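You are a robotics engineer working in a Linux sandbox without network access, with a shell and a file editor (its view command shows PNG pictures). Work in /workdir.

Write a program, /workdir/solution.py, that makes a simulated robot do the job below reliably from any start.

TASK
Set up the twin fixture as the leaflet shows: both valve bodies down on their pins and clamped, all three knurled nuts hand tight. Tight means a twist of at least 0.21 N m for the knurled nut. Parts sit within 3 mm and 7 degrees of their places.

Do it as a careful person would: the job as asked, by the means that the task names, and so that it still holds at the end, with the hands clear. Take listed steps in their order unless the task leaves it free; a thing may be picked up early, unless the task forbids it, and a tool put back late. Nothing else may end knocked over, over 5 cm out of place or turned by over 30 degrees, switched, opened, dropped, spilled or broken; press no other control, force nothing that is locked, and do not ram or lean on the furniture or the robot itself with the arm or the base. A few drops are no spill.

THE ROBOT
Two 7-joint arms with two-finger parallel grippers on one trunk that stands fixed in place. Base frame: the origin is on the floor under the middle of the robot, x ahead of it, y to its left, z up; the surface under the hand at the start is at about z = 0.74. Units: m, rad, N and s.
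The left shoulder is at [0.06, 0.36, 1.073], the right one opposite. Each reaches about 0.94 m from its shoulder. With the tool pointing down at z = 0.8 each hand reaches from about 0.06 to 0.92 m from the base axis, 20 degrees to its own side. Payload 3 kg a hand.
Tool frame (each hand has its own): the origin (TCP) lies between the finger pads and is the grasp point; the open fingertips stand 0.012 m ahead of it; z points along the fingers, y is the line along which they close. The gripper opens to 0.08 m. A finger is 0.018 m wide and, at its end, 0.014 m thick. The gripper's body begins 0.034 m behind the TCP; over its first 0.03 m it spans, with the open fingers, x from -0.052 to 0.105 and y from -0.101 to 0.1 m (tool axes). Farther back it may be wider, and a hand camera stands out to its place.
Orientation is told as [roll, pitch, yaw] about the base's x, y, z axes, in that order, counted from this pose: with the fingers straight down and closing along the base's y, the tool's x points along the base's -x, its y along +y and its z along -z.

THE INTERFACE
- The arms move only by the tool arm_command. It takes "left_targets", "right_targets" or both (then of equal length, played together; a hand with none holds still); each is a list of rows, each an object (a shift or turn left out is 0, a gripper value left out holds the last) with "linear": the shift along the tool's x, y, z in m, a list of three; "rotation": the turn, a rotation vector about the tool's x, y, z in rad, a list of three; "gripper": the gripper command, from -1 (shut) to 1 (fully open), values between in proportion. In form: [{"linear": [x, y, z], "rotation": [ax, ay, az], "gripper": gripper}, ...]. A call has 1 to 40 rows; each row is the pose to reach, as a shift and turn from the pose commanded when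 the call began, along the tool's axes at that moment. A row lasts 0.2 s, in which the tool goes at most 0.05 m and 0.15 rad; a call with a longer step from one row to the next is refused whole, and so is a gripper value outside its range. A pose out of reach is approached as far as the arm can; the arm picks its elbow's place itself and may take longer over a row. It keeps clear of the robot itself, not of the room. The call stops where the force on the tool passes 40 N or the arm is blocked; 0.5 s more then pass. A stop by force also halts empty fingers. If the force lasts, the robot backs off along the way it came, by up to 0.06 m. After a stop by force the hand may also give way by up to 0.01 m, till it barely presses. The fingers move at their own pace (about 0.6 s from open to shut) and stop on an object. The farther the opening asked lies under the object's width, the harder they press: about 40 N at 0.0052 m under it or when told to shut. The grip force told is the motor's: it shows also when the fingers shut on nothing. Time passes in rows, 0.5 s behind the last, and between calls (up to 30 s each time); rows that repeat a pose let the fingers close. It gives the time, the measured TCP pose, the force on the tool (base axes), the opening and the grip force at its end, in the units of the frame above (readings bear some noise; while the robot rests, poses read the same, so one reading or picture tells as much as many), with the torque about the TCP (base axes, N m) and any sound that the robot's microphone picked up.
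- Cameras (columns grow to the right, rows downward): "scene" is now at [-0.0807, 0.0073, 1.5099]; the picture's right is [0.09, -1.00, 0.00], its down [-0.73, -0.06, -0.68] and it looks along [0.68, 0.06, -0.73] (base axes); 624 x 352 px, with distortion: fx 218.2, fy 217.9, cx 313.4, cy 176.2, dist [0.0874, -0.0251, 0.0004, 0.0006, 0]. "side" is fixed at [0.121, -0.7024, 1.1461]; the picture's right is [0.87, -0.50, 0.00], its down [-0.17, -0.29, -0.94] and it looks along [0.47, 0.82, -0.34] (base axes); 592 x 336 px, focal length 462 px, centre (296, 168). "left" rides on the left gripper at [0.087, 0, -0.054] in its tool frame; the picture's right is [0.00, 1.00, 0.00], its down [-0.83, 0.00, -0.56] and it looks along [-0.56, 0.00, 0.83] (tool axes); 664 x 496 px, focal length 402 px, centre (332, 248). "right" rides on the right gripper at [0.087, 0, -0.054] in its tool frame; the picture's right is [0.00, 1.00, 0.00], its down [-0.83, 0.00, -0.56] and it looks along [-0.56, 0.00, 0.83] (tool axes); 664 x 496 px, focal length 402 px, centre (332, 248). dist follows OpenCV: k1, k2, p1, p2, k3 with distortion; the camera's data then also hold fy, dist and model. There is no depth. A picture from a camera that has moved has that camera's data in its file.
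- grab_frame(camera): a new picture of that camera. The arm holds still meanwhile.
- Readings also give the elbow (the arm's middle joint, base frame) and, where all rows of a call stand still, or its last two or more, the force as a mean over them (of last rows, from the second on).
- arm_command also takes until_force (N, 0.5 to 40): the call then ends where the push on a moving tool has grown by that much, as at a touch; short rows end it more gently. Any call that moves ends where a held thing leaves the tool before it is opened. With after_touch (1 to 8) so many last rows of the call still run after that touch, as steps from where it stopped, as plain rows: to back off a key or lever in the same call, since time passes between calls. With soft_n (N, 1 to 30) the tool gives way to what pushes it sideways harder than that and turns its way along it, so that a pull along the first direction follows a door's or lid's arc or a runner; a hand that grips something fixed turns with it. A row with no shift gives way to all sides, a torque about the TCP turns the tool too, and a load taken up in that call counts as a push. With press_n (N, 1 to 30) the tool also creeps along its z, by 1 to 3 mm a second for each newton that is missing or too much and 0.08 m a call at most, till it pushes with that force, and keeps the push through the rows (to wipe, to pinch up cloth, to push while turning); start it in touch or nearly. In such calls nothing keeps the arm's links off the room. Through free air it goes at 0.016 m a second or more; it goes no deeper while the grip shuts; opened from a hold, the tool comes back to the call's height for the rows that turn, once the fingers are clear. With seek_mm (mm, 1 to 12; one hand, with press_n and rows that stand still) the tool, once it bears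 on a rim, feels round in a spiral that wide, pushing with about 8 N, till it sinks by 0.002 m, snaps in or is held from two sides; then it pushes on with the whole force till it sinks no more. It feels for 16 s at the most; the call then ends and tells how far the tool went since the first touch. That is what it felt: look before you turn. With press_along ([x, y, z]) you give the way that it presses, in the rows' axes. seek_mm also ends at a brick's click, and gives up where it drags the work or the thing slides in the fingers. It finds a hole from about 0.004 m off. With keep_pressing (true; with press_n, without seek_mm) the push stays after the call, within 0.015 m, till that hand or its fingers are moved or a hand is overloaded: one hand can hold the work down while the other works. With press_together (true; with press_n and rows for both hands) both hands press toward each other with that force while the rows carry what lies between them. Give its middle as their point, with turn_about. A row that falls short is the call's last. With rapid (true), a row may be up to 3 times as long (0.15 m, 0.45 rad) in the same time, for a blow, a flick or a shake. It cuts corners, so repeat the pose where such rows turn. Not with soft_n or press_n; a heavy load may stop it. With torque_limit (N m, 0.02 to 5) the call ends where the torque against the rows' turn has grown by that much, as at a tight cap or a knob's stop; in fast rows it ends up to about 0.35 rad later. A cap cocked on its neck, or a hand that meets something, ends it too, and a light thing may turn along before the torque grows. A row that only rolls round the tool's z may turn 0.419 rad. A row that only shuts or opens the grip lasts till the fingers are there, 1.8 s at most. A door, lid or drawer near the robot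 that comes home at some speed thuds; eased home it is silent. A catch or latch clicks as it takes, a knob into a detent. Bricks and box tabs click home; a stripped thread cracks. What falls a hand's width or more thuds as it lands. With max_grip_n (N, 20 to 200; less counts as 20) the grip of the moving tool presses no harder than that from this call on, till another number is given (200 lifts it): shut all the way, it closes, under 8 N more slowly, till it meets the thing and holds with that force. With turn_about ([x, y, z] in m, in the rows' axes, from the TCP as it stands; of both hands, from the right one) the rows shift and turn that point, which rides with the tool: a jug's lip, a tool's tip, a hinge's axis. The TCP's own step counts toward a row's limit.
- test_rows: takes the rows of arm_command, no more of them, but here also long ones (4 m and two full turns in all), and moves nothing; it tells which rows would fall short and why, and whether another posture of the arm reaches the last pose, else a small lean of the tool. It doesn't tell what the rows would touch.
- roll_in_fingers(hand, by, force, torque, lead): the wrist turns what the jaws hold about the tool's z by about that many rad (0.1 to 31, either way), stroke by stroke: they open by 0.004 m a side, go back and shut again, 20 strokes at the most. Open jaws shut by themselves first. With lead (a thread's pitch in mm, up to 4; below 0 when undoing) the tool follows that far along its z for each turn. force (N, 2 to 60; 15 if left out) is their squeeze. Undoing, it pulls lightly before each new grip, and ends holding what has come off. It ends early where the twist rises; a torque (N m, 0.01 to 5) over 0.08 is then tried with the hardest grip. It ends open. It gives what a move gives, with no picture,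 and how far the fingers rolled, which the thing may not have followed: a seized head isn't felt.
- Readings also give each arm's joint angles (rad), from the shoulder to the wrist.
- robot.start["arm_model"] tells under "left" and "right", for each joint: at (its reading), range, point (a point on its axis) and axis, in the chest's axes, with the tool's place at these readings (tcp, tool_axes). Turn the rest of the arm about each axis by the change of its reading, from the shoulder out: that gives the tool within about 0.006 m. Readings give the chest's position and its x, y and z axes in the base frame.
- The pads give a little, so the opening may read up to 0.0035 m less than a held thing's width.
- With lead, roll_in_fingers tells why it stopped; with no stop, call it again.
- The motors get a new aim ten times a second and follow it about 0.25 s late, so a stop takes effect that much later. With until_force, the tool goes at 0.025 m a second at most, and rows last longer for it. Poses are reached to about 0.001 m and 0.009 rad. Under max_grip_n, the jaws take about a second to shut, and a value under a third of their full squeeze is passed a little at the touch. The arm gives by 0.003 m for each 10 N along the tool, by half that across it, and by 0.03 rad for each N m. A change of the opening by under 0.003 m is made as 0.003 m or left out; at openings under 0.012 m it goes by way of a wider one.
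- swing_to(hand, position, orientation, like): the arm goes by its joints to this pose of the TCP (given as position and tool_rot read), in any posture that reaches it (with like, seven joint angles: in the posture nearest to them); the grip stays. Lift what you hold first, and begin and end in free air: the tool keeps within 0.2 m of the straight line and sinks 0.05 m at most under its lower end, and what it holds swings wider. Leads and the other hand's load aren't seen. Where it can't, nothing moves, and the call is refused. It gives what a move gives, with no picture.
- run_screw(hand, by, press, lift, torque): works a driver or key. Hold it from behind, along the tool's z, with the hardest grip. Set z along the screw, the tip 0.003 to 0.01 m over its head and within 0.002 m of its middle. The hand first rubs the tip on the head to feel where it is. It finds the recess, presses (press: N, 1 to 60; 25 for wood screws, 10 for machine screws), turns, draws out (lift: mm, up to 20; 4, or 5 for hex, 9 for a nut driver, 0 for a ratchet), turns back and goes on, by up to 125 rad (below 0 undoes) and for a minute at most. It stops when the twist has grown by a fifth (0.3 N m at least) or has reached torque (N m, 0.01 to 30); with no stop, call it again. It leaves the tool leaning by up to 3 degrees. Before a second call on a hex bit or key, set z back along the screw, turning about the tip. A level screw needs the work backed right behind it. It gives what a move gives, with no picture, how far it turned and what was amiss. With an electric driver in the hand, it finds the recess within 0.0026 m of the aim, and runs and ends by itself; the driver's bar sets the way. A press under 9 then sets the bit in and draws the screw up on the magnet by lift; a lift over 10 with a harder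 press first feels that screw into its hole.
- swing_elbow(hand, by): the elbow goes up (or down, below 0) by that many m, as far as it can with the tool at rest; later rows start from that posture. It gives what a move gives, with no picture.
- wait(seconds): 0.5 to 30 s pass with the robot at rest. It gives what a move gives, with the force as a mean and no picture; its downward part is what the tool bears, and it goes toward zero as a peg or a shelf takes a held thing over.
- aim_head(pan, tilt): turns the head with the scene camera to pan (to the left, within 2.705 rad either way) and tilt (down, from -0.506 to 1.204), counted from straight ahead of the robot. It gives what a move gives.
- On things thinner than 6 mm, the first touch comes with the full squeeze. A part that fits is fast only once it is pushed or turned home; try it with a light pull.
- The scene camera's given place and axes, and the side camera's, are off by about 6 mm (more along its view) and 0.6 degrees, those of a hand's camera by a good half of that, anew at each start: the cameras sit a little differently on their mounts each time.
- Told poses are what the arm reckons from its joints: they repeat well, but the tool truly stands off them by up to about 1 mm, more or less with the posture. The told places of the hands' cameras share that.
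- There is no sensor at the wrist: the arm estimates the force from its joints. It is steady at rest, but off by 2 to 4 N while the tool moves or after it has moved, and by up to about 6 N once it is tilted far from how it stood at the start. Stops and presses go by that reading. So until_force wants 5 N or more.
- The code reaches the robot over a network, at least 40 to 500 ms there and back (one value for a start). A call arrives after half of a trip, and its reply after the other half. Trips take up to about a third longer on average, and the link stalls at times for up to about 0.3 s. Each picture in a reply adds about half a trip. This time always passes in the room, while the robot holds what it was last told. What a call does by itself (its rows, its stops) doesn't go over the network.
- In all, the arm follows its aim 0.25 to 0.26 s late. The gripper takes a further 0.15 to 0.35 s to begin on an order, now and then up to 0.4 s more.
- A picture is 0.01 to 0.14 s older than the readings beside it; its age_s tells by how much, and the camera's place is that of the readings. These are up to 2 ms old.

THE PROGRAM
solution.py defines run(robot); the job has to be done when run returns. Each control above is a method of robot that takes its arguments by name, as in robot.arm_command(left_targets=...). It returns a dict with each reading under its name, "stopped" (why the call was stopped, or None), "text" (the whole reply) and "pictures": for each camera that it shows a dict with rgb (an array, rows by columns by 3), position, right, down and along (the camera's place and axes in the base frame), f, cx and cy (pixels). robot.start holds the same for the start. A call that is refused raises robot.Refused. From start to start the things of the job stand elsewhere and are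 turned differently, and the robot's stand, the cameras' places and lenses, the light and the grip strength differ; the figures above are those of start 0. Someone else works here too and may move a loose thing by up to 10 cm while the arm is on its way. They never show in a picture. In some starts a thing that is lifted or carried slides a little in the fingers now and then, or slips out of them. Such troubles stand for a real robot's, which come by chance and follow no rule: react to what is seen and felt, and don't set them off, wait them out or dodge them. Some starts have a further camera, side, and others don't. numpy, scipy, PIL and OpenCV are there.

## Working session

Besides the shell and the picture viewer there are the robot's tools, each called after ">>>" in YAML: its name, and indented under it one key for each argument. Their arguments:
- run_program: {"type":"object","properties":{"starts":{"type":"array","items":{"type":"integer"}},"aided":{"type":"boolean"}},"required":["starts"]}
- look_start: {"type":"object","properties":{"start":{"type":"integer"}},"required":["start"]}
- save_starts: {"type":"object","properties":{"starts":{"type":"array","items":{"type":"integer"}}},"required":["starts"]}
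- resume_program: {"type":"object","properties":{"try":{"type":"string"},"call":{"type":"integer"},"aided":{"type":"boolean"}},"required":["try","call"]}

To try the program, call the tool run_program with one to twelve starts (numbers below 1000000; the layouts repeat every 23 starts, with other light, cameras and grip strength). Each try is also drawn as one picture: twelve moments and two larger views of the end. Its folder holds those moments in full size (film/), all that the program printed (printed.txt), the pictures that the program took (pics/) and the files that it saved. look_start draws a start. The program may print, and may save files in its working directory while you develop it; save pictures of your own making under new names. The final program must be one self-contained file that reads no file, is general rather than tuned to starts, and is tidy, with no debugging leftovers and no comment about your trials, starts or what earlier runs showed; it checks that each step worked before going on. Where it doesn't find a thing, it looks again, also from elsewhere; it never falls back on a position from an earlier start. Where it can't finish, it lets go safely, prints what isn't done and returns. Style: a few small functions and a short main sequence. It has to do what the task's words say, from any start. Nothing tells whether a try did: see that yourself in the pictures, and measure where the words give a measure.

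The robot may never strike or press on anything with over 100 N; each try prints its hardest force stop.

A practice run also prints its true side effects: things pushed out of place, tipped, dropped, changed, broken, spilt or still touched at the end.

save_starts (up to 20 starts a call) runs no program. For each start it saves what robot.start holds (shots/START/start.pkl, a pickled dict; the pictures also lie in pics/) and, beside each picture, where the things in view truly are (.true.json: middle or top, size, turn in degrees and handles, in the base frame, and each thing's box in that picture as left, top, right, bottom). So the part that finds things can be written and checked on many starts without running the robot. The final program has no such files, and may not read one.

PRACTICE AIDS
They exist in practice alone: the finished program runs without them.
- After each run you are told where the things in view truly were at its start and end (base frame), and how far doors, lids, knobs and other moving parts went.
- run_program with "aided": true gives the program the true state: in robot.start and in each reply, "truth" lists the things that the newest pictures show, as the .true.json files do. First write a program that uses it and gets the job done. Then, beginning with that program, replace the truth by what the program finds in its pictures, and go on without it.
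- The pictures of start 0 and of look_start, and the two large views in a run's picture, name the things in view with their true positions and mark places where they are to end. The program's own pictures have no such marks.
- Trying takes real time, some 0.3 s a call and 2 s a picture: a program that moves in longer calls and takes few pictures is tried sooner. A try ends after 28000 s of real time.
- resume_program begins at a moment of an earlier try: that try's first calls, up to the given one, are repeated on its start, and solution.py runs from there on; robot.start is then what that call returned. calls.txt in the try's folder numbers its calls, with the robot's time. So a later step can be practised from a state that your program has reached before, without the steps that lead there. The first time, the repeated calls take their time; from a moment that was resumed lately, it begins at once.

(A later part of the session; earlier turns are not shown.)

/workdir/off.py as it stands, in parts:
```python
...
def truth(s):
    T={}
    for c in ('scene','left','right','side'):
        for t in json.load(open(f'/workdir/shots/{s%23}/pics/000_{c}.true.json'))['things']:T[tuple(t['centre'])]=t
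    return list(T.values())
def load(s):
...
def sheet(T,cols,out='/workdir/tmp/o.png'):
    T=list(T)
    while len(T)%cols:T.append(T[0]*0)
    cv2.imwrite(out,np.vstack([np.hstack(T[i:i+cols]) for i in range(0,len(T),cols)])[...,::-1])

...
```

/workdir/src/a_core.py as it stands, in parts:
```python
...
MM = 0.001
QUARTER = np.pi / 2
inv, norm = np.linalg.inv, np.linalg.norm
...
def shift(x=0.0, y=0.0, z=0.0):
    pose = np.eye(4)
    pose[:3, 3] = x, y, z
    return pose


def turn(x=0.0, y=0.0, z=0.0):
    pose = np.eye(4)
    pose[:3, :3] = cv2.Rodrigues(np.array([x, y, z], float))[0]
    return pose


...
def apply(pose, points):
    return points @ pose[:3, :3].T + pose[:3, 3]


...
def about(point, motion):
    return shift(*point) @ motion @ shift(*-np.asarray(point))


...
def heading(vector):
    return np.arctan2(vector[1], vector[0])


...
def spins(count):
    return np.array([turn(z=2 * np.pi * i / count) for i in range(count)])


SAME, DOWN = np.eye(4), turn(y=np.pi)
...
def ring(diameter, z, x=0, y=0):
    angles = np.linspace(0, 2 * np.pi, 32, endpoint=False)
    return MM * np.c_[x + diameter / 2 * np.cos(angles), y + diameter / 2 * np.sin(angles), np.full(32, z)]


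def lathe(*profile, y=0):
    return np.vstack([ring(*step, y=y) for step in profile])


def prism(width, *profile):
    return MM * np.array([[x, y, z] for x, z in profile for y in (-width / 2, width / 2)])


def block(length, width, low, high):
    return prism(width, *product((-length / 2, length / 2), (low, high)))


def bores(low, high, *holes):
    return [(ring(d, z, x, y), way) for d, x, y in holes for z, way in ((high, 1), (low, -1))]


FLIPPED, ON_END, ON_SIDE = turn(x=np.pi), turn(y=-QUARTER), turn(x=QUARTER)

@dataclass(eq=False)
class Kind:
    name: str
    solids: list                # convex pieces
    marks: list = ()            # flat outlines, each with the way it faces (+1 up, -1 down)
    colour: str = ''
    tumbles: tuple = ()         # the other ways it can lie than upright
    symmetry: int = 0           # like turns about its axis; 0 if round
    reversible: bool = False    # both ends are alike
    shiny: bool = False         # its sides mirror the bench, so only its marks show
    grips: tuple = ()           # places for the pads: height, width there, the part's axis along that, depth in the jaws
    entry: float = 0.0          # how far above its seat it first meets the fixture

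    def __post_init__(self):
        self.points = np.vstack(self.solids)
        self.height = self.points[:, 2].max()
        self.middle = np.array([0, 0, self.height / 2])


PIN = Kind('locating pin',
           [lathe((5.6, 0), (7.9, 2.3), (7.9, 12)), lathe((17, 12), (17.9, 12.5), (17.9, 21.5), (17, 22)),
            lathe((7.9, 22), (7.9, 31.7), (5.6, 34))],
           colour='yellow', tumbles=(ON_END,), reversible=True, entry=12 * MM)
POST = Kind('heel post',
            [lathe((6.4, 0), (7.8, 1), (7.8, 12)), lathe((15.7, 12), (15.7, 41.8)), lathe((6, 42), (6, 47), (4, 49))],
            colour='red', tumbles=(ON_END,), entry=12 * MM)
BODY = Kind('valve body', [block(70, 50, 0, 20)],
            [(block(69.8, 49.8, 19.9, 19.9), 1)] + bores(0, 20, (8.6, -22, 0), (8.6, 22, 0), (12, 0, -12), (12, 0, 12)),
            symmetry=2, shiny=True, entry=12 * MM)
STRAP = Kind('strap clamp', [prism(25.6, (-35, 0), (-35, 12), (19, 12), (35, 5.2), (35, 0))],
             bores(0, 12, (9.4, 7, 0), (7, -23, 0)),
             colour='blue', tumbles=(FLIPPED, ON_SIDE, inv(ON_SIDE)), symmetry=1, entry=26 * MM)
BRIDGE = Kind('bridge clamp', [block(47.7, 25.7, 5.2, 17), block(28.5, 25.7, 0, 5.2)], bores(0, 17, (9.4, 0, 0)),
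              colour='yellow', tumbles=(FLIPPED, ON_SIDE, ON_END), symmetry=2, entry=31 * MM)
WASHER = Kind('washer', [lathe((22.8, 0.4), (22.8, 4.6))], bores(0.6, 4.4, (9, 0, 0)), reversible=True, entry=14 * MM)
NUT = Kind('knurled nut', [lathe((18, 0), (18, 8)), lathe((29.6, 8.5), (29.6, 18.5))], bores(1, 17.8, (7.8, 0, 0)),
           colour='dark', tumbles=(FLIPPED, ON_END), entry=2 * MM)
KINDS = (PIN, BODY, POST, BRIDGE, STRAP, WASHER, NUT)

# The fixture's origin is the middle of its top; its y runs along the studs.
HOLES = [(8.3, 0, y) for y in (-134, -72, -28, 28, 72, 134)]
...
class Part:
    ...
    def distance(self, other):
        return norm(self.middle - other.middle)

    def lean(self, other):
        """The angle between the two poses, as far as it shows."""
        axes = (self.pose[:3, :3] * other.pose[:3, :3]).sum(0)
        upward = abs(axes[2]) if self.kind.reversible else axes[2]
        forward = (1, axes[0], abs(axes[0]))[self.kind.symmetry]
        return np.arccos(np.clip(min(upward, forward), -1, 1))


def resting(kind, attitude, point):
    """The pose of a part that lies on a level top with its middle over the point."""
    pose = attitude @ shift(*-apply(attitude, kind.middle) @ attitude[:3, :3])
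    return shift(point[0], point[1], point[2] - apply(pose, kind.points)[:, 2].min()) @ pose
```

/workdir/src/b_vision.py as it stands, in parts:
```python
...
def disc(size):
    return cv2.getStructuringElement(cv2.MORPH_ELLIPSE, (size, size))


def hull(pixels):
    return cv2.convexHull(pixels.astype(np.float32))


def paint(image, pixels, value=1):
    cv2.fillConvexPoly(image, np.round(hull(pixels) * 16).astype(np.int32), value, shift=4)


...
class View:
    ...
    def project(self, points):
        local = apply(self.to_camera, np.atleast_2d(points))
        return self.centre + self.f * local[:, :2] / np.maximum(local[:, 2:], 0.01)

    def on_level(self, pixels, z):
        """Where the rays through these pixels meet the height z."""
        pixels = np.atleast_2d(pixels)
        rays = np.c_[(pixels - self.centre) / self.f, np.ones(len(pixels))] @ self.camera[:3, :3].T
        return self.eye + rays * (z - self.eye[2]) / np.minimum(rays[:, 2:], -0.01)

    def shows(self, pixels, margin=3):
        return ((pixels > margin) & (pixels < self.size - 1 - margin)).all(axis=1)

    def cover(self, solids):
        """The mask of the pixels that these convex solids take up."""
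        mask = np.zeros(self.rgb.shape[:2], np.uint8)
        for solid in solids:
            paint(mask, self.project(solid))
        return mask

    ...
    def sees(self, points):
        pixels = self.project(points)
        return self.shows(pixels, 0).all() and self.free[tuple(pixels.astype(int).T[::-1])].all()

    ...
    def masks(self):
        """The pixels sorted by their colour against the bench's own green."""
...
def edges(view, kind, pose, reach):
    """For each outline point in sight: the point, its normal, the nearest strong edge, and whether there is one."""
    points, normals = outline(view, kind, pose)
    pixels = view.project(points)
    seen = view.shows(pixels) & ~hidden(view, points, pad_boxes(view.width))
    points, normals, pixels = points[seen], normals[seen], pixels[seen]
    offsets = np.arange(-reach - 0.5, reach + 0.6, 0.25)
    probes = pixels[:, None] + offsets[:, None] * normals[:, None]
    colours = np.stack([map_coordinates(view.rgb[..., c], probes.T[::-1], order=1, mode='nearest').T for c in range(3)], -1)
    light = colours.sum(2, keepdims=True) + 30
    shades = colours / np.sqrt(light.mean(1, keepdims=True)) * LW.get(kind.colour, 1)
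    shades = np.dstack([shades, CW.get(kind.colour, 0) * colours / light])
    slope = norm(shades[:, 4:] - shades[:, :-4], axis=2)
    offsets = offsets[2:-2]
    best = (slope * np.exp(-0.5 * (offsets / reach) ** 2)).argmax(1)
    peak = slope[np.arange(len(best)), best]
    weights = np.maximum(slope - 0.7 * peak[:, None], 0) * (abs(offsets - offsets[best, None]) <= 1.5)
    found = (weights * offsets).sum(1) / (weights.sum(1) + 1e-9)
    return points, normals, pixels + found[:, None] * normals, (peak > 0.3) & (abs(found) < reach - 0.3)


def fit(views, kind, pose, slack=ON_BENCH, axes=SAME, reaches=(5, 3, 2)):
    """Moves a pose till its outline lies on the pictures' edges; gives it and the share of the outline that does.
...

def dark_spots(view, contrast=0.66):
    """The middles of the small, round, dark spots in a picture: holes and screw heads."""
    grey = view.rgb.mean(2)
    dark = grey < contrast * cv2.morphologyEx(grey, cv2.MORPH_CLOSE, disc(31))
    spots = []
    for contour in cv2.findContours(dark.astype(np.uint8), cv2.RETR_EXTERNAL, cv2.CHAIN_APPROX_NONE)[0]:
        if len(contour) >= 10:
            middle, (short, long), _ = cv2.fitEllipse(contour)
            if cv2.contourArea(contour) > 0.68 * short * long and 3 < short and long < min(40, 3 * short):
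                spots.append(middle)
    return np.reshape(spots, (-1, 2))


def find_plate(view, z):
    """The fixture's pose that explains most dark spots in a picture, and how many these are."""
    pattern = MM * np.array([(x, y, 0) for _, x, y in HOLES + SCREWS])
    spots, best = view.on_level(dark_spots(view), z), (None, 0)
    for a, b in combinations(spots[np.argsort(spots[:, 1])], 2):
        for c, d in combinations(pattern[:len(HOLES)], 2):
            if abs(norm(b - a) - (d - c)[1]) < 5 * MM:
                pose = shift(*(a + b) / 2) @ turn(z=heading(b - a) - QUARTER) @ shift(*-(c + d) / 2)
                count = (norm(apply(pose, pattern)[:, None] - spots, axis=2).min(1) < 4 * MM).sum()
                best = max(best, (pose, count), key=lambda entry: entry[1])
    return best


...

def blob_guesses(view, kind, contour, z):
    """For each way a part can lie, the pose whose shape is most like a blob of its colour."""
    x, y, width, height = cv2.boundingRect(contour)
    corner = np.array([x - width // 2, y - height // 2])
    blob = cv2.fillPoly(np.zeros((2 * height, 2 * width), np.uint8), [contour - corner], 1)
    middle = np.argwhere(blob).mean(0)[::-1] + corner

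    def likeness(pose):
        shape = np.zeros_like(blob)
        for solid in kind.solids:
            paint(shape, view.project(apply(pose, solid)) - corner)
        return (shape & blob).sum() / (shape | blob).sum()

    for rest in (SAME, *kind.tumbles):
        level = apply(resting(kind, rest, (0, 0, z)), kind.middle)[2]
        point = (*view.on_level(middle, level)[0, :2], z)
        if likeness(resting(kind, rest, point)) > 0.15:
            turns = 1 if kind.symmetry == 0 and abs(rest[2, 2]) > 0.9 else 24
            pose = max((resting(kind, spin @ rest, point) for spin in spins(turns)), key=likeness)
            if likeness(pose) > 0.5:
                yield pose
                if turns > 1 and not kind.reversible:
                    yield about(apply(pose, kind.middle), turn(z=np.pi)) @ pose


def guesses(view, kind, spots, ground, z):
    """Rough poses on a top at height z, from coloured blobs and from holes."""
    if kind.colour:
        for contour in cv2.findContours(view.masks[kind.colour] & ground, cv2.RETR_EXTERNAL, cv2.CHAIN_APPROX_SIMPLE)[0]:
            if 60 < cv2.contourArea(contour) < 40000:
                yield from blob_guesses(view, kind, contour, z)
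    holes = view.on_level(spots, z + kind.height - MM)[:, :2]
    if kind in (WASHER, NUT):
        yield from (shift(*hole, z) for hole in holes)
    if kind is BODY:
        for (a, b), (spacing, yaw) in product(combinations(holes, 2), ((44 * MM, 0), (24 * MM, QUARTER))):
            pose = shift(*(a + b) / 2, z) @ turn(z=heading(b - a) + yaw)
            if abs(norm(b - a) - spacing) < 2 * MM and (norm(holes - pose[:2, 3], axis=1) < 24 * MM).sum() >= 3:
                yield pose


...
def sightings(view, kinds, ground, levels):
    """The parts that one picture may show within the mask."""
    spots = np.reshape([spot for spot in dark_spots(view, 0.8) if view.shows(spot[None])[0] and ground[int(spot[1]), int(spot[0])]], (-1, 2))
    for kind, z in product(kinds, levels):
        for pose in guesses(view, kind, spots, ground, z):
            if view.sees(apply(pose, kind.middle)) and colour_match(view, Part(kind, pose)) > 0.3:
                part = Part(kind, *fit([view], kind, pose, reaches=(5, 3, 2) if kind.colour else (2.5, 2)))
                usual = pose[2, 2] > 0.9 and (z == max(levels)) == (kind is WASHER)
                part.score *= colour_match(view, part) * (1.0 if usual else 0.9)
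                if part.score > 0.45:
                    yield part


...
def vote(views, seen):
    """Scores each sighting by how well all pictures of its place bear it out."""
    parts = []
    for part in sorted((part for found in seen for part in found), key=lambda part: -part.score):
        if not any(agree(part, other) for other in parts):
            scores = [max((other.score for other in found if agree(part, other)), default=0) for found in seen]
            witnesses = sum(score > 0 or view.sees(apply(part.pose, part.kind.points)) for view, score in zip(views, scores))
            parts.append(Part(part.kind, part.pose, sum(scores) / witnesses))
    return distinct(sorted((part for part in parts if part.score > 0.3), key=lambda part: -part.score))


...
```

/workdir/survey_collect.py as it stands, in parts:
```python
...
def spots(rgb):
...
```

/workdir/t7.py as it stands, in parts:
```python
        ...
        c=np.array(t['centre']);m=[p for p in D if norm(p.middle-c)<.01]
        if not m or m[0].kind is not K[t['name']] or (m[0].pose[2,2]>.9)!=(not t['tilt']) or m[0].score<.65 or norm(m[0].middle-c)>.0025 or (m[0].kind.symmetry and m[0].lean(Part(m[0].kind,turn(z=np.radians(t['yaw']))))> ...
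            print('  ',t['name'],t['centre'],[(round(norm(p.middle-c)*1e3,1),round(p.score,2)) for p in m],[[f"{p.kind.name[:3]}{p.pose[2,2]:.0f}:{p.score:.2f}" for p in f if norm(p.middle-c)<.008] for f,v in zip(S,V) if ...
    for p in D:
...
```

```bash
cd /workdir; python3 - <<'E'
p='/workdir/src/b_vision.py';s=open(p).read()
s=s.replace('''    shades = colours / np.sqrt(light.mean(1, keepdims=True)) * LW.get(kind.colour, 1)
    shades = np.dstack([shades, CW.get(kind.colour, 0) * colours / light])
''','''    shades = np.dstack([(1 - kind.hue) * colours / np.sqrt(light.mean(1, keepdims=True)), 27 * kind.hue * colours / light])
''')
old=s[s.index('def dark_spots'):s.index('def find_plate')]
new='''def spots(view, contrasts=(0.66,), bright=False):
    """The middles of the small, round spots that stand out in a picture: holes, screw heads, the tips of pegs."""
    grey, found = view.rgb.mean(2) + 1, []
    against = cv2.morphologyEx(grey, cv2.MORPH_OPEN, disc(9)) / grey if bright else grey / cv2.morphologyEx(grey, cv2.MORPH_CLOSE, disc(31))
    for contrast in contrasts:
        for contour in cv2.findContours((against < contrast).astype(np.uint8), cv2.RETR_LIST, cv2.CHAIN_APPROX_NONE)[0]:
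            if len(contour) >= 8:
                middle, (short, long), _ = cv2.fitEllipse(contour)
                oval = cv2.contourArea(contour) > 0.68 * short * long and 2.5 < short and long < min(45, 3 * short)
                if oval and all(norm(np.subtract(middle, other)) > 1.5 for other in found):
                    found.append(middle)
    return np.reshape(found, (-1, 2))


'''
s=s.replace(old,new)
s=s.replace('''    spots, best = view.on_level(dark_spots(view), z), (None, 0)
    for a, b in combinations(spots[np.argsort(spots[:, 1])], 2):''','''    holes, best = view.on_level(spots(view), z), (None, 0)
    for a, b in combinations(holes[np.argsort(holes[:, 1])], 2):''').replace("[:, None] - spots, axis=2)","[:, None] - holes, axis=2)")
s=s.replace("def guesses(view, kind, spots, ground, z):","def guesses(view, kind, marks, ground, z):").replace("view.on_level(spots, z + kind","view.on_level(marks, z + kind")
s=s.replace('''    spots = np.reshape([spot for spot in dark_spots(view, 0.8) if view.shows(spot[None])[0] and ground[int(spot[1]), int(spot[0])]], (-1, 2))
''','''    holes, tips = (found[map_coordinates(ground, found.T[::-1], order=0) > 0]
                   for found in (spots(view, (0.5, 0.65, 0.8)), spots(view, (0.85,), bright=True)))
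''').replace("guesses(view, kind, spots, ground, z):\n            if view","guesses(view, kind, np.vstack([holes, tips]) if kind is WASHER else holes, ground, z):\n            if view")
s=s.replace("part.score > 0.3), key","part.score > 0.15), key")
open(p,'w').write(s)
p='/workdir/src/a_core.py';s=open(p).read()
s=s.replace("""    colour: str = ''
""","""    colour: str = ''
    hue: float = 0.0            # how far its edges show in hue rather than in brightness
""")
s=s.replace("colour='yellow', tumbles=(ON_END,), rev","colour='yellow', hue=0.75, tumbles=(ON_END,), rev").replace("colour='blue', ","colour='blue', hue=0.5, ").replace("colour='yellow', tumbles=(FLI","colour='yellow', hue=0.5, tumbles=(FLI")
open(p,'w').write(s)
s=open('t7.py').read()
s=s.replace("(round(norm(p.middle-c)*1e3,1),round(p.score,2))","f'{norm(p.middle-c)*1e3:.1f}mm {p.score:.2f}'").replace(">.0025",">.0035").replace("score<.65","score<.55")
open('t7.py','w').write(s)
E
(python3 t7.py 2 3 4 6 > tmp/a.txt 2>&1 & python3 t7.py 12 14 16 17 > tmp/b.txt 2>&1; wait); cat tmp/a.txt tmp/b.txt | tr -d "'" | cut -c1-200
```

```text
2 24 21.5
   locating pin [0.772, 0.211, 0.757] [0.8mm 0.55] [[loc1:0.96], [loc1:0.99], [loc1:0.79], [], [], [], [], [loc1:0.54]]
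   thick washer [0.651, -0.296, 0.763] [1.2mm 0.41] [[was1:0.65, was1:0.65], [was1:0.80, was1:0.80], [was1:0.96, was1:0.96], [], [], [], [was1:0.86], []]
   extra knurled nut [ 888.05 -421.01  749.27] 0.68 1.0
   extra washer [ 909.91 -306.72  762.82] 0.26 1.0
   extra knurled nut [ 508.19 -416.67  769.77] 0.25 1.0
   extra heel post [550.46 435.07 747.87] 0.24 0.0
   extra locating pin [794.23 223.66 748.97] 0.23 0.0
   extra locating pin [731.4  277.91 777.52] 0.21 1.0
   extra washer [ 776.92 -186.5   762.82] 0.21 1.0
   extra washer [ 852.58 -195.18  762.82] 0.15 1.0
3 23 29.6
   locating pin [0.771, 0.496, 0.757] [1.9mm 0.48] [[loc1:0.82], [], [loc1:0.88, was1:0.47], [loc1:0.69], []]
   thick washer [0.783, -0.073, 0.763] [3.4mm 0.27] [[was1:0.51], [was1:0.70], [was1:0.67], [], [], []]
   thick washer [0.751, -0.124, 0.763] [3.0mm 0.37] [[was1:0.55, was1:0.49, was1:0.49], [was1:0.73], [was1:0.64, was1:0.64], [], []]
   thick washer [0.72, -0.175, 0.763] [3.7mm 0.41] [[was1:0.68, was1:0.68], [was1:0.54], []]
   extra knurled nut [ 384.26 -114.32  747.81] 0.87 1.0
   extra knurled nut [ 897.6  -437.96  773.86] 0.25 0.0
   extra washer [ 735.24 -178.89  740.86] 0.2 1.0
   extra washer [765.84 -66.18 761.36] 0.19 1.0
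   extra bridge clamp [ 504.2  -124.31  771.91] 0.18 0.0
   extra knurled nut [ 715.33 -280.61  768.31] 0.18 1.0
   extra washer [802.96 416.49 761.36] 0.16 1.0
4 26 25.9
   thick washer [0.794, -0.258, 0.763] [2.5mm 0.53] [[was1:0.57], [was1:0.76], [was1:0.64, was1:0.66], [was1:0.65], []]
   thick washer [0.779, -0.316, 0.763] [2.5mm 0.45] [[], [was1:0.71, was1:0.69], [was1:0.62, was1:0.64]]
   extra knurled nut [457.49 -69.25 749.44] 0.51 1.0
   extra knurled nut [868.83 700.55 754.99] 0.34 0.0
   extra knurled nut [849.02 691.72 775.49] 0.33 0.0
   extra bridge clamp [ 444.24 -392.7   784.54] 0.26 0.0
   extra heel post [528.92 476.16 748.04] 0.26 0.0
   extra locating pin [519.81 297.29 749.14] 0.25 0.0
   extra strap clamp [ 787.09 -402.3   773.49] 0.2 0.0
   extra washer [932.76 -18.32 762.99] 0.17 1.0
   extra washer [ 791.2  -189.45  762.99] 0.15 1.0
   extra strap clamp [ 777.88 -421.65  766.69] 0.15 1.0
6 27 27.9
   thick washer [0.775, -0.29, 0.763] [0.3mm 0.29] [[], [was1:0.93, was1:0.93], [was1:0.51, was1:0.51], [], []]
   thick washer [0.759, -0.347, 0.763] [1.5mm 0.48] [[], [was1:0.80], [was1:0.64]]
   thick washer [0.742, -0.405, 0.763] [1.3mm 0.44] [[], [was1:0.68, was1:0.68], [was1:0.65, was1:0.65]]
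   extra knurled nut [ 428.63 -252.76  749.46] 0.83 1.0
   extra heel post [451.18 456.76 748.06] 0.25 0.0
   extra washer [ 748.63 -421.2   742.51] 0.2 1.0
   extra locating pin [722.61 317.07 777.71] 0.19 1.0
   extra washer [ 864.54 -147.9   763.01] 0.17 1.0
   extra washer [546.42 321.53 763.01] 0.17 1.0
   extra washer [ 968.5  -203.69  742.51] 0.17 1.0
   extra washer [ 879.92 -170.14  763.01] 0.16 1.0
   extra washer [ 748.05 -330.47  763.01] 0.16 1.0
   extra washer [ 766.98 -365.8   742.51] 0.15 1.0
   extra washer [ 923.37 -212.79  742.51] 0.15 1.0
12 21 32.7
   thick washer [0.662, -0.223, 0.763] [1.1mm 0.38] [[was1:0.54], [was1:0.62], [was1:0.71, was1:0.71], [was1:0.81, was1:0.81], [], [], []]
   extra knurled nut [ 503.69 -339.05  749.42] 0.75 1.0
   extra valve body [ 722.2  -109.59  770.67] 0.18 1.0
   extra valve body [720.96 -63.52 770.67] 0.17 1.0
   extra locating pin [744.14 467.6  777.67] 0.17 1.0
   extra heel post [691.85 352.94 748.02] 0.16 0.0
14 28 23.2
   thick washer [0.674, -0.07, 0.763] [0.9mm 0.48] [[], [was1:0.72], [was1:0.64], [was1:1.00, was1:1.00], [was1:0.50], [], [], [was1:0.74, was1:0.74], [was1:0.76], []]
   thick washer [0.673, -0.13, 0.763] [0.6mm 0.45] [[was1:0.68], [], [was1:0.67, was1:0.49], [was1:0.50], [was1:0.86, was1:0.86], []]
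   extra heel post [911.34 586.18 747.7 ] 0.54 0.0
   extra knurled nut [465.93  27.55 749.1 ] 0.49 1.0
   extra locating pin [752.46 583.75 777.35] 0.29 1.0
   extra heel post [782.81 544.68 747.7 ] 0.26 0.0
   extra knurled nut [ 943.4  -479.71  775.15] 0.24 0.0
   extra knurled nut [ 963.49 -500.21  754.65] 0.24 0.0
   extra washer [938.37 276.72 762.65] 0.24 1.0
   extra heel post [785.41 528.3  747.7 ] 0.21 0.0
   extra heel post [748.9  510.34 784.85] 0.2 1.0
   extra washer [976.14  59.4  742.15] 0.19 1.0
   extra knurled nut [ 733.01 -219.53  769.6 ] 0.17 1.0
   extra knurled nut [530.18 -87.9  769.6 ] 0.17 1.0
16 34 31.2
   thick washer [0.836, -0.278, 0.763] [3.3mm 0.40] [[], [was1:0.74], [], [], [was1:0.90], [was1:0.83], [was1:0.66, was1:0.64], [was1:0.48], []]
   thick washer [0.829, -0.337, 0.763] [2.0mm 0.40] [[was1:0.56], [was1:0.77, was1:0.77], [was1:0.66, was1:0.64], [was1:0.53], []]
   thick washer [0.823, -0.397, 0.763] [2.5mm 0.37] [[], [was1:0.63, was1:0.65], [was1:0.47], []]
   extra knurled nut [ 657.25 -425.4   748.56] 0.93 1.0
   extra heel post [852.73 386.21 747.16] 0.29 0.0
   extra locating pin [933.52 292.8  776.81] 0.28 1.0
   extra knurled nut [ 779.51 -511.82  769.06] 0.23 1.0
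   extra washer [ 928.64 -156.76  762.11] 0.22 1.0
   extra heel post [565.29 154.15 747.16] 0.21 0.0
   extra washer [987.08 -87.95 762.11] 0.21 1.0
   extra washer [1054.72    2.57  762.11] 0.21 1.0
   extra heel post [566.36 188.02 747.16] 0.2 0.0
   extra locating pin [976.09 317.41 748.26] 0.19 0.0
   extra heel post [848.52 404.48 747.16] 0.19 0.0
   extra locating pin [701.14 247.48 748.26] 0.18 0.0
   extra washer [998.93  51.03 762.11] 0.18 1.0
   extra heel post [549.64 186.23 784.31] 0.16 1.0
   extra strap clamp [ 663.86 -314.67  772.61] 0.16 0.0
   extra valve body [1000.23 -166.94  749.31] 0.16 1.0
   extra washer [1060.56   21.2   762.11] 0.16 1.0
   extra heel post [815.32 395.52 784.31] 0.15 1.0
17 32 27.8
   thick washer [0.788, -0.378, 0.763] [0.6mm 0.46] [[], [was1:0.93], [was1:0.46]]
   thick washer [0.754, -0.428, 0.763] [9.6mm 0.16] [[], [was1:0.64, was1:0.64], [was1:0.65]]
   extra knurled nut [ 827.74 -101.57  749.  ] 0.55 1.0
   extra washer [ 760.42 -427.9   742.05] 0.43 1.0
   extra strap clamp [ 691.55 -535.3   766.25] 0.27 -1.0
   extra valve body [ 933.06 -201.14  770.25] 0.26 1.0
   extra washer [ 995.46 -242.07  762.55] 0.24 1.0
   extra bridge clamp [ 565.09 -377.09  768.75] 0.23 1.0
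   extra washer [1012.31 -138.47  762.55] 0.2 1.0
   extra locating pin [857.8  359.56 777.25] 0.2 1.0
   extra washer [1040.5  -232.94  742.05] 0.18 1.0
   extra washer [1032.19 -138.3   742.05] 0.18 1.0
   extra washer [ 701.85 -495.95  762.55] 0.17 1.0
   extra washer [1065.56 -166.07  742.05] 0.16 1.0
   extra washer [ 954.67 -242.86  762.55] 0.16 1.0
   extra washer [ 717.73 -514.8   742.05] 0.16 1.0
   extra washer [1033.34  -65.04  742.05] 0.15 1.0
   extra washer [1013.22 -223.97  762.55] 0.15 1.0
```

```bash
cd /workdir; python3 - <<'E'
p='/workdir/src/a_core.py';s=open(p).read()
old=s[s.index("@dataclass(eq=False)\nclass Kind"):s.index("@dataclass(eq=False)\nclass Part")]
new='''@dataclass(eq=False)
class Kind:
    name: str
    solids: list                # convex pieces
    marks: list = ()            # flat outlines, each with the way it faces (+1 up, -1 down)
    grips: tuple = ()           # places for the pads: height, width there, the axis along that width, depth in the jaws
    entry: float = 0            # how far above its seat it first meets the fixture
    colour: str = ''
    hue: float = 0              # how far its edges show in hue rather than in brightness
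    shiny: bool = False         # its sides mirror the bench, so only its marks show
    tumbles: tuple = ()         # the other ways it can lie than upright
    symmetry: int = 0           # like turns about its axis; 0 if round
    reversible: bool = False    # both ends are alike

    def __post_init__(self):
        self.points = np.vstack(self.solids)
        self.height = self.points[:, 2].max()
        self.middle = np.array([0, 0, self.height / 2])


X, Y = 0, 1
PIN = Kind('locating pin',
           [lathe((5.6, 0), (7.9, 2.3), (7.9, 12)), lathe((17, 12), (17.9, 12.5), (17.9, 21.5), (17, 22)),
            lathe((7.9, 22), (7.9, 31.7), (5.6, 34))],
           grips=((30, 7.9, Y, 7), (21, 17.9, Y, 8.5)), entry=12,
           colour='yellow', hue=0.75, tumbles=(ON_END,), reversible=True)
POST = Kind('heel post',
            [lathe((6.4, 0), (7.8, 1), (7.8, 12)), lathe((15.7, 12), (15.7, 41.8)), lathe((6, 42), (6, 47), (4, 49))],
            grips=((32, 15.7, Y, 7), (32, 15.7, Y, 10), (31, 15.7, Y, 11.5)), entry=12, colour='red', tumbles=(ON_END,))
BODY = Kind('valve body', [block(70, 50, 0, 20)],
            [(block(69.8, 49.8, 19.9, 19.9), 1)] + bores(0, 20, (8.6, -22, 0), (8.6, 22, 0), (12, 0, -12), (12, 0, 12)),
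            grips=((11, 50, Y, 7), (11, 70, X, 7)), entry=12, shiny=True, symmetry=2)
STRAP = Kind('strap clamp', [prism(25.6, (-35, 0), (-35, 12), (19, 12), (35, 5.2), (35, 0))],
             bores(0, 12, (9.4, 7, 0), (7, -23, 0)),
             grips=((7, 25.6, Y, 7), (8, 25.6, Y, 10), (4, 70, X, 9.5), (4, 70, X, 13)), entry=26,
             colour='blue', hue=0.5, tumbles=(FLIPPED, ON_SIDE, inv(ON_SIDE)), symmetry=1)
BRIDGE = Kind('bridge clamp', [block(47.7, 25.7, 5.2, 17), block(28.5, 25.7, 0, 5.2)], bores(0, 17, (9.4, 0, 0)),
              grips=((11, 25.7, Y, 7.5), (11, 25.7, Y, 11), (11, 47.7, X, 7.5)), entry=31,
              colour='yellow', hue=0.5, tumbles=(FLIPPED, ON_SIDE, ON_END), symmetry=2)
WASHER = Kind('washer', [lathe((22.8, 0.4), (22.8, 4.6))], bores(0.6, 4.4, (9, 0, 0)),
              grips=((2.5, 22.8, Y, 8), (2.5, 22.8, Y, 10.3)), entry=9, reversible=True)
NUT = Kind('knurled nut', [lathe((18, 0), (18, 8)), lathe((29.6, 8.5), (29.6, 18.5))], bores(1, 17.8, (7.8, 0, 0)),
           grips=((13.5, 29.6, Y, 4.5), (13.5, 29.6, Y, 8), (13.5, 29.6, Y, 11)), entry=2,
           colour='dark', tumbles=(FLIPPED, ON_END))

# The fixture's origin is the middle of its top; its y runs along the studs.
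HOLES = [(8.3, 0, y) for y in (-134, -72, -28, 28, 72, 134)]
SCREWS = [(12.8, x, y) for x in (-40, 40) for y in (-148, 148)]
STUDS = (0, -104, 104)
PLATE = Kind('fixture', [block(112, 324, -20, 0)] + [lathe((9, 0), (9, 56), y=y) for y in STUDS],
             [(ring(d, 0, x, y), 1) for d, x, y in HOLES + SCREWS], shiny=True)

# The leaflet's steps: each part with its seat on the fixture (y, z and turn).
STEPS = ([(PIN, y, -12, 0) for y in (-72, -28, 28, 72)] + [(BODY, y, 10, QUARTER) for y in (-50, 50)]
         + [(POST, y, -12, 0) for y in (-134, 134)]
         + [(BRIDGE, 0, 25, QUARTER), (STRAP, -111, 30, QUARTER), (STRAP, 111, 30, -QUARTER)]
         + [(WASHER, y, 42, 0) for y in STUDS] + [(NUT, y, 47, 0) for y in STUDS])

# A washer is let go on its stud and a nut is set on the stud's tip, so far above their seats.
LET_GO = {WASHER: 5 * MM, NUT: 7.8 * MM}

# The leaflet leans back from the front edge of its foot; the washers wait on a board's pegs.
LEAFLET = [apply(shift((x - 90) * MM), block(10, 430, 0, min(22 + 1.75 * x, 265))) for x in range(0, 190, 10)]
PEGS = (-60, 0, 60)
BOARD = [block(62, 196, 0, 12)] + [lathe((20, 0), (20, 20.5), y=y) for y in PEGS]


'''
s=s.replace(old,new)
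s=s.replace("    pose = attitude @ shift(*-apply(attitude, kind.middle) @ attitude[:3, :3])\n","    pose = attitude @ shift(*-kind.middle)\n")
open(p,'w').write(s)

p='/workdir/src/b_vision.py';s=open(p).read()
s=s.replace('''def spots(view, contrasts=(0.66,), bright=False):
    """The middles of the small, round spots that stand out in a picture: holes, screw heads, the tips of pegs."""
    grey, found = view.rgb.mean(2) + 1, []
    against = cv2.morphologyEx(grey, cv2.MORPH_OPEN, disc(9)) / grey if bright else grey / cv2.morphologyEx(grey, cv2.MORPH_CLOSE, disc(31))
''','''def spots(view, contrasts=(0.66,)):
    """The middles of the small, round, dark spots in a picture: holes and screw heads."""
    grey, found = view.rgb.mean(2) + 1, []
    against = grey / cv2.morphologyEx(grey, cv2.MORPH_CLOSE, disc(31))
''')
i=s.index('def blob_guesses')
s=s[:i]+'''def blob_guesses(view, kind, contour, z, bears):
    """For each way a part can lie, the pose whose shape is most like a blob of its colour."""
    x, y, width, height = cv2.boundingRect(contour)
    corner = np.array([x - width // 2, y - height // 2])
    blob = cv2.fillPoly(np.zeros((2 * height, 2 * width), np.uint8), [contour - corner], 1)
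    middle = np.argwhere(blob).mean(0)[::-1] + corner

    def likeness(pose):
        shape = np.zeros_like(blob)
        for solid in kind.solids:
            paint(shape, view.project(apply(pose, solid)) - corner)
        return (shape & blob).sum() / (shape | blob).sum()

    for rest in (SAME, *kind.tumbles):
        level = apply(resting(kind, rest, (0, 0, z)), kind.middle)[2]
        point = np.r_[view.on_level(middle, level)[0, :2], z]
        if bears(point) and likeness(resting(kind, rest, point)) > 0.15:
            turns = 1 if kind.symmetry == 0 and abs(rest[2, 2]) > 0.9 else 24
            pose = max((resting(kind, spin @ rest, point) for spin in spins(turns)), key=likeness)
            if likeness(pose) > 0.5:
                yield pose
                if turns > 1 and not kind.reversible:
                    yield about(point, turn(z=np.pi)) @ pose


def guesses(view, kind, marks, ground, z, bears):
    """Rough poses on a top at height z, from coloured blobs and from holes."""
    if kind.colour:
        for contour in cv2.findContours(view.masks[kind.colour] & ground, cv2.RETR_EXTERNAL, cv2.CHAIN_APPROX_SIMPLE)[0]:
            if 60 < cv2.contourArea(contour) < 40000:
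                yield from blob_guesses(view, kind, contour, z, bears)
    holes = view.on_level(marks, z + kind.height - MM) * [1, 1, 0] + [0, 0, z]
    holes = holes[bears(holes)]
    if kind in (WASHER, NUT):
        yield from (shift(*hole) for hole in holes)
    if kind is BODY:
        for (a, b), (spacing, yaw) in product(combinations(holes, 2), ((44 * MM, 0), (24 * MM, QUARTER))):
            if abs(norm(b - a) - spacing) < 2 * MM and (norm(holes - (a + b) / 2, axis=1) < 24 * MM).sum() >= 3:
                yield shift(*(a + b) / 2) @ turn(z=heading(b - a) + yaw)


def colour_match(view, part):
    """How well a part's shape agrees with the patch of its colour, from 0 to 1."""
    if not part.kind.colour:
        return 1.0
    shape = view.cover(part.solids) & view.free
    patch = view.masks[part.kind.colour] & cv2.dilate(shape, np.ones((2 * int(np.sqrt(shape.sum()) / 6) + 1,) * 2))
    return min(1.0, (shape & patch).sum() / max((shape | patch).sum(), 1) / (0.6 if part.kind is NUT else 0.85))


def sighting(view, kind, pose):
    """Fits a guess to a picture and scores it; a part is upright unless it clearly isn't."""
    if not view.sees(apply(pose, kind.middle)) or colour_match(view, Part(kind, pose)) < 0.3:
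        return Part(kind, pose, 0.0)
    part = Part(kind, *fit([view], kind, pose, reaches=(5, 3, 2) if kind.colour else (2.5, 2)))
    part.score *= colour_match(view, part) * (1.0 if pose[2, 2] > 0.9 else 0.9)
    return part


def vote(views, seen):
    """The parts that the pictures agree on, best first; each explains away other sightings of its pixels."""
    def support(part):
        scores = [max((other.score for other in found if part.matches(other)), default=0) for found in seen]
        return sum(scores) / sum(score > 0 or view.sees(apply(part.pose, part.kind.points)) for view, score in zip(views, scores))

    parts = []
    while any(seen):
        best = max((part for found in seen for part in found), key=lambda part: support(part) + 0.01 * part.score)
        parts.append(Part(best.kind, best.pose, support(best)))
        shapes = [hull(view.project(np.vstack(best.solids))) for view in views]
        seen = [[part for part in found if cv2.pointPolygonTest(shape, tuple(view.project(part.middle)[0]), True) < -3]
                for view, shape, found in zip(views, shapes, seen)]
    return [part for part in parts if part.score > 0.25]
'''
open(p,'w').write(s)
p='/workdir/src/a_core.py';s=open(p).read()
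s=s.replace('''        return np.arccos(np.clip(min(upward, forward), -1, 1))
''','''        return np.arccos(np.clip(min(upward, forward), -1, 1))

    def matches(self, other, distance=4 * MM, angle=0.3):
        return self.kind is other.kind and self.distance(other) < distance and self.lean(other) < angle
''')
open(p,'w').write(s)
E
cat > src/c_bench.py <<'E'


# ---------------------------------------------------------------- the bench

CELL, CORNER, CELLS = 2 * MM, np.array([0.1, -0.9]), (540, 940)
LEVELS = np.array([0, 12, 20.5]) * MM               # of the tops that a part can lie on, above the bench
WORK_AREA = apply(shift(x=0.055), block(600, 1320, -20, -20))


def cells(points):
    index = np.clip(np.round((points[..., :2] - CORNER) / CELL).astype(int), 0, np.array(CELLS) - 1)
    return index[..., 0], index[..., 1]


def relief(solids):
    """A map of the solids' heights."""
    heights = np.zeros(CELLS, np.float32)
    for solid in sorted(solids, key=lambda solid: solid[:, 2].max()):
        paint(heights, ((solid[:, :2] - CORNER) / CELL)[:, ::-1], solid[:, 2].max())
    return heights


def chart(views, z):
    """A map of where something else than the bare bench shows, from 0 to 1."""
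    grid = np.c_[CORNER + CELL * np.indices(CELLS).reshape(2, -1).T, np.full(np.prod(CELLS), z)]
    seen, bare = np.zeros((2, *CELLS), np.float32)
    for view in views:
        pixels = view.project(grid).astype(np.float32).reshape(*CELLS, 2)
        seen += cv2.remap(view.free, pixels, None, cv2.INTER_NEAREST)
        bare += cv2.remap(view.masks['bench'], pixels, None, cv2.INTER_NEAREST)
    return np.clip(1.5 - 3 * bare / np.maximum(seen, 1), 0, 1)


def find_rectangle(covered, area, depth, width, yaws, z):
    """The pose of the patch in the area that is most like a rectangle with bare bench round it."""
    reach = int(np.hypot(depth, width) * MM / CELL / 2) + 12
    best = (0.0, None)
    for yaw in yaws:
        inner, outer = np.zeros((2, 2 * reach + 1, 2 * reach + 1), np.float32)
        for mask, rim in ((inner, 0), (outer, 24)):
            paint(mask, apply(turn(z=yaw), block(depth + rim, width + rim, 0, 0))[:, 1::-1] / CELL + reach)
        likeness = cv2.filter2D(covered, -1, inner / inner.sum() - (outer - inner) / (outer - inner).sum()) * area
        point = CORNER + CELL * np.array(np.unravel_index(likeness.argmax(), CELLS))
        best = max(best, (likeness.max(), shift(*point, z) @ turn(z=yaw)), key=lambda entry: entry[0])
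    return [best[1]] if best[0] > 0.4 else []


class Bench:
    """What stands where: the fixture, the leaflet, the parts, and the heights of all else."""

    def __init__(self, fixture, views):
        self.fixture, self.z = fixture, fixture[2, 3] - 20 * MM
        self.area = relief([apply(fixture, WORK_AREA)]) > 0
        self.loose, self.placed = [], []
        plate = relief(Part(PLATE, fixture).solids[:1])
        covered = chart(views, self.z) * (plate == 0)
        leaflets = find_rectangle(covered, self.area, 191, 425, np.radians(range(-25, 26)), self.z)
        boards = find_rectangle(covered, self.area, 50, 184, np.radians(range(-90, 90, 2)), self.z)
        self.leaflet = [apply(pose, solid) for pose in leaflets for solid in LEAFLET]
        known = np.maximum(plate, relief(self.leaflet + [apply(pose, solid) for pose in boards for solid in BOARD]))
        self.ground = np.maximum(known, self.z)
        self.notice(views, (PIN, BODY, POST, BRIDGE, STRAP, NUT))
        self.loose += [Part(WASHER, pose @ shift(0, y * MM, LEVELS[-1]), 0.3) for pose in boards for y in PEGS]
        explained = cv2.dilate(np.maximum(known, relief(self.solids())), disc(9)) > 0
        clutter = cv2.morphologyEx(((covered > 0.5) & ~explained).astype(np.uint8), cv2.MORPH_OPEN, disc(11))
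        self.ground = np.maximum(self.ground, cv2.dilate(clutter, disc(3)) * np.float32(self.z + LEVELS[-1]))

    def solids(self, without=None):
        return [solid for part in [Part(PLATE, self.fixture)] + self.loose + self.placed if part is not without for solid in part.solids]

    def heights(self, without=None):
        """The map of all heights, once with a tight and once with a roomy margin."""
        heights = np.maximum(self.ground, relief(self.solids(without)))
        return cv2.dilate(heights, disc(3)), cv2.dilate(heights, disc(11))

    def bears(self, points):
        """Whether a part can lie at these points."""
        return self.area[cells(points)] & (abs(self.ground[cells(points)] - points[..., 2]) < 2 * MM)

    def wanted(self, kind):
        return sum(step[0] is kind for step in STEPS) - sum(part.kind is kind for part in self.placed)

    def of(self, kind):
        return [part for part in self.loose if part.kind is kind]

    def sightings(self, view, kinds, expected=()):
        """The loose parts that one picture may show."""
        ground = view.free & (1 - view.cover(self.leaflet + [solid for part in self.placed for solid in part.solids]))
        marks = spots(view, (0.5, 0.65, 0.8))
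        marks = marks[map_coordinates(ground, marks.T[::-1], order=0) > 0]
        tried = [sighting(view, kind, pose) for kind, z in product(kinds, self.z + LEVELS)
                 for pose in guesses(view, kind, marks, ground, z, self.bears)]
        tried += [sighting(view, part.kind, part.pose) for part in expected]
        return [part for part in tried if part.score > 0.45]

    def notice(self, views, kinds, expected=()):
        """Brings the list of loose parts up to date with these pictures; gives the parts found."""
        found = vote(views, [self.sightings(view, kinds, expected) for view in views])
        for part in found:
            same = [other for other in self.of(part.kind) if other.distance(part) < 15 * MM]
            if same or part.score > 0.65 or len(self.of(part.kind)) < self.wanted(part.kind):
                self.loose = [other for other in self.loose if other not in same] + [part]
        return found
E
git init -q 2>/dev/null; mv src/c_arm.py src/d_arm.py
cat > t7.py <<'E'
from off import *
K={'locating pin':PIN,'heel post':POST,'valve body':BODY,'strap clamp':STRAP,'bridge clamp':BRIDGE,'thick washer':WASHER,'knurled nut':NUT}
def draw(B,w=640):
    h=B.heights()[0]-B.z;im=cv2.applyColorMap((np.sqrt(np.clip(h/.27,0,1))*255).astype(np.uint8),cv2.COLORMAP_JET)[::-1,::-1,::-1]
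    return cv2.resize(np.ascontiguousarray(im),(w,w*CELLS[0]//CELLS[1]),interpolation=cv2.INTER_AREA)
if __name__=='__main__':
  TT=[]
  for s in map(int,sys.argv[2:]):
    V,cal=load(s);plate=cal['left'][1];t0=time.time()
    B=Bench(plate,V);D=B.loose;T=truth(s);print(s,len(D),round(time.time()-t0,1));TT.append(draw(B))
    for t in T:
        c=np.array(t['centre']);m=[p for p in D if norm(p.middle-c)<.015]
        if not m or m[0].kind is not K[t['name']] or (m[0].pose[2,2]>.9)!=(not t['tilt']) or (m[0].score<.55 and m[0].kind is not WASHER) or norm(m[0].middle-c)>.0035 or (m[0].kind.symmetry and m[0].lean(Part(m[0].kind,turn(z=np.radians(t['yaw']))))>.05):
            print('  ',t['name'],t['centre'],[f'{norm(p.middle-c)*1e3:.1f}mm {p.score:.2f}' for p in m])
    for p in D:
        if not any(norm(p.middle-np.array(t['centre']))<.015 for t in T):print('   extra',p.kind.name,p.middle*1e3,round(p.score,2),p.pose[2,2].round())
  sheet(TT,2,f'tmp/{sys.argv[1]}.png')
E
(python3 t7.py a 2 3 4 6 > tmp/a.txt 2>&1 & python3 t7.py b 12 14 16 17 > tmp/b.txt 2>&1; wait); cat tmp/a.txt tmp/b.txt | tr -d "'" | cut -c1-200; python3 -c "
import cv2,numpy as np;cv2.imwrite('tmp/o.png',np.vstack([cv2.imread('tmp/a.png'),cv2.imread('tmp/b.png')]))"
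```

```text
2 17 15.2
   locating pin [0.772, 0.211, 0.757] [0.8mm 0.55]
   extra knurled nut [ 888.05 -421.01  749.27] 0.68 1.0
3 17 12.2
   locating pin [0.771, 0.496, 0.757] [1.9mm 0.48]
   thick washer [0.783, -0.073, 0.763] [4.5mm 0.30]
   thick washer [0.751, -0.124, 0.763] [4.4mm 0.30]
   thick washer [0.72, -0.175, 0.763] [4.2mm 0.30]
   extra knurled nut [ 384.26 -114.32  747.81] 0.87 1.0
4 17 14.2
   thick washer [0.808, -0.2, 0.763] [5.0mm 0.30]
   thick washer [0.794, -0.258, 0.763] [4.5mm 0.30]
   thick washer [0.779, -0.316, 0.763] [4.8mm 0.30]
   extra knurled nut [457.49 -69.25 749.44] 0.51 1.0
6 17 15.5
   locating pin [0.79, 0.208, 0.757] [3.7mm 0.76]
   thick washer [0.775, -0.29, 0.763] [7.4mm 0.30]
   thick washer [0.759, -0.347, 0.763] [5.8mm 0.30]
   thick washer [0.742, -0.405, 0.763] [4.3mm 0.30]
   extra knurled nut [ 428.63 -252.76  749.46] 0.83 1.0
12 17 17.9
   thick washer [0.662, -0.223, 0.763] [5.0mm 0.30]
   thick washer [0.651, -0.281, 0.763] [4.2mm 0.30]
   thick washer [0.639, -0.34, 0.763] [3.7mm 0.30]
   extra knurled nut [ 503.69 -339.05  749.42] 0.75 1.0
14 17 14.4
   extra knurled nut [465.93  27.55 749.1 ] 0.49 1.0
16 17 15.8
   thick washer [0.836, -0.278, 0.763] [5.0mm 0.30]
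   thick washer [0.829, -0.337, 0.763] [5.9mm 0.30]
   thick washer [0.823, -0.397, 0.763] [5.5mm 0.30]
   extra knurled nut [ 657.25 -425.4   748.56] 0.93 1.0
17 17 14.9
   extra knurled nut [ 827.74 -101.57  749.  ] 0.55 1.0
```

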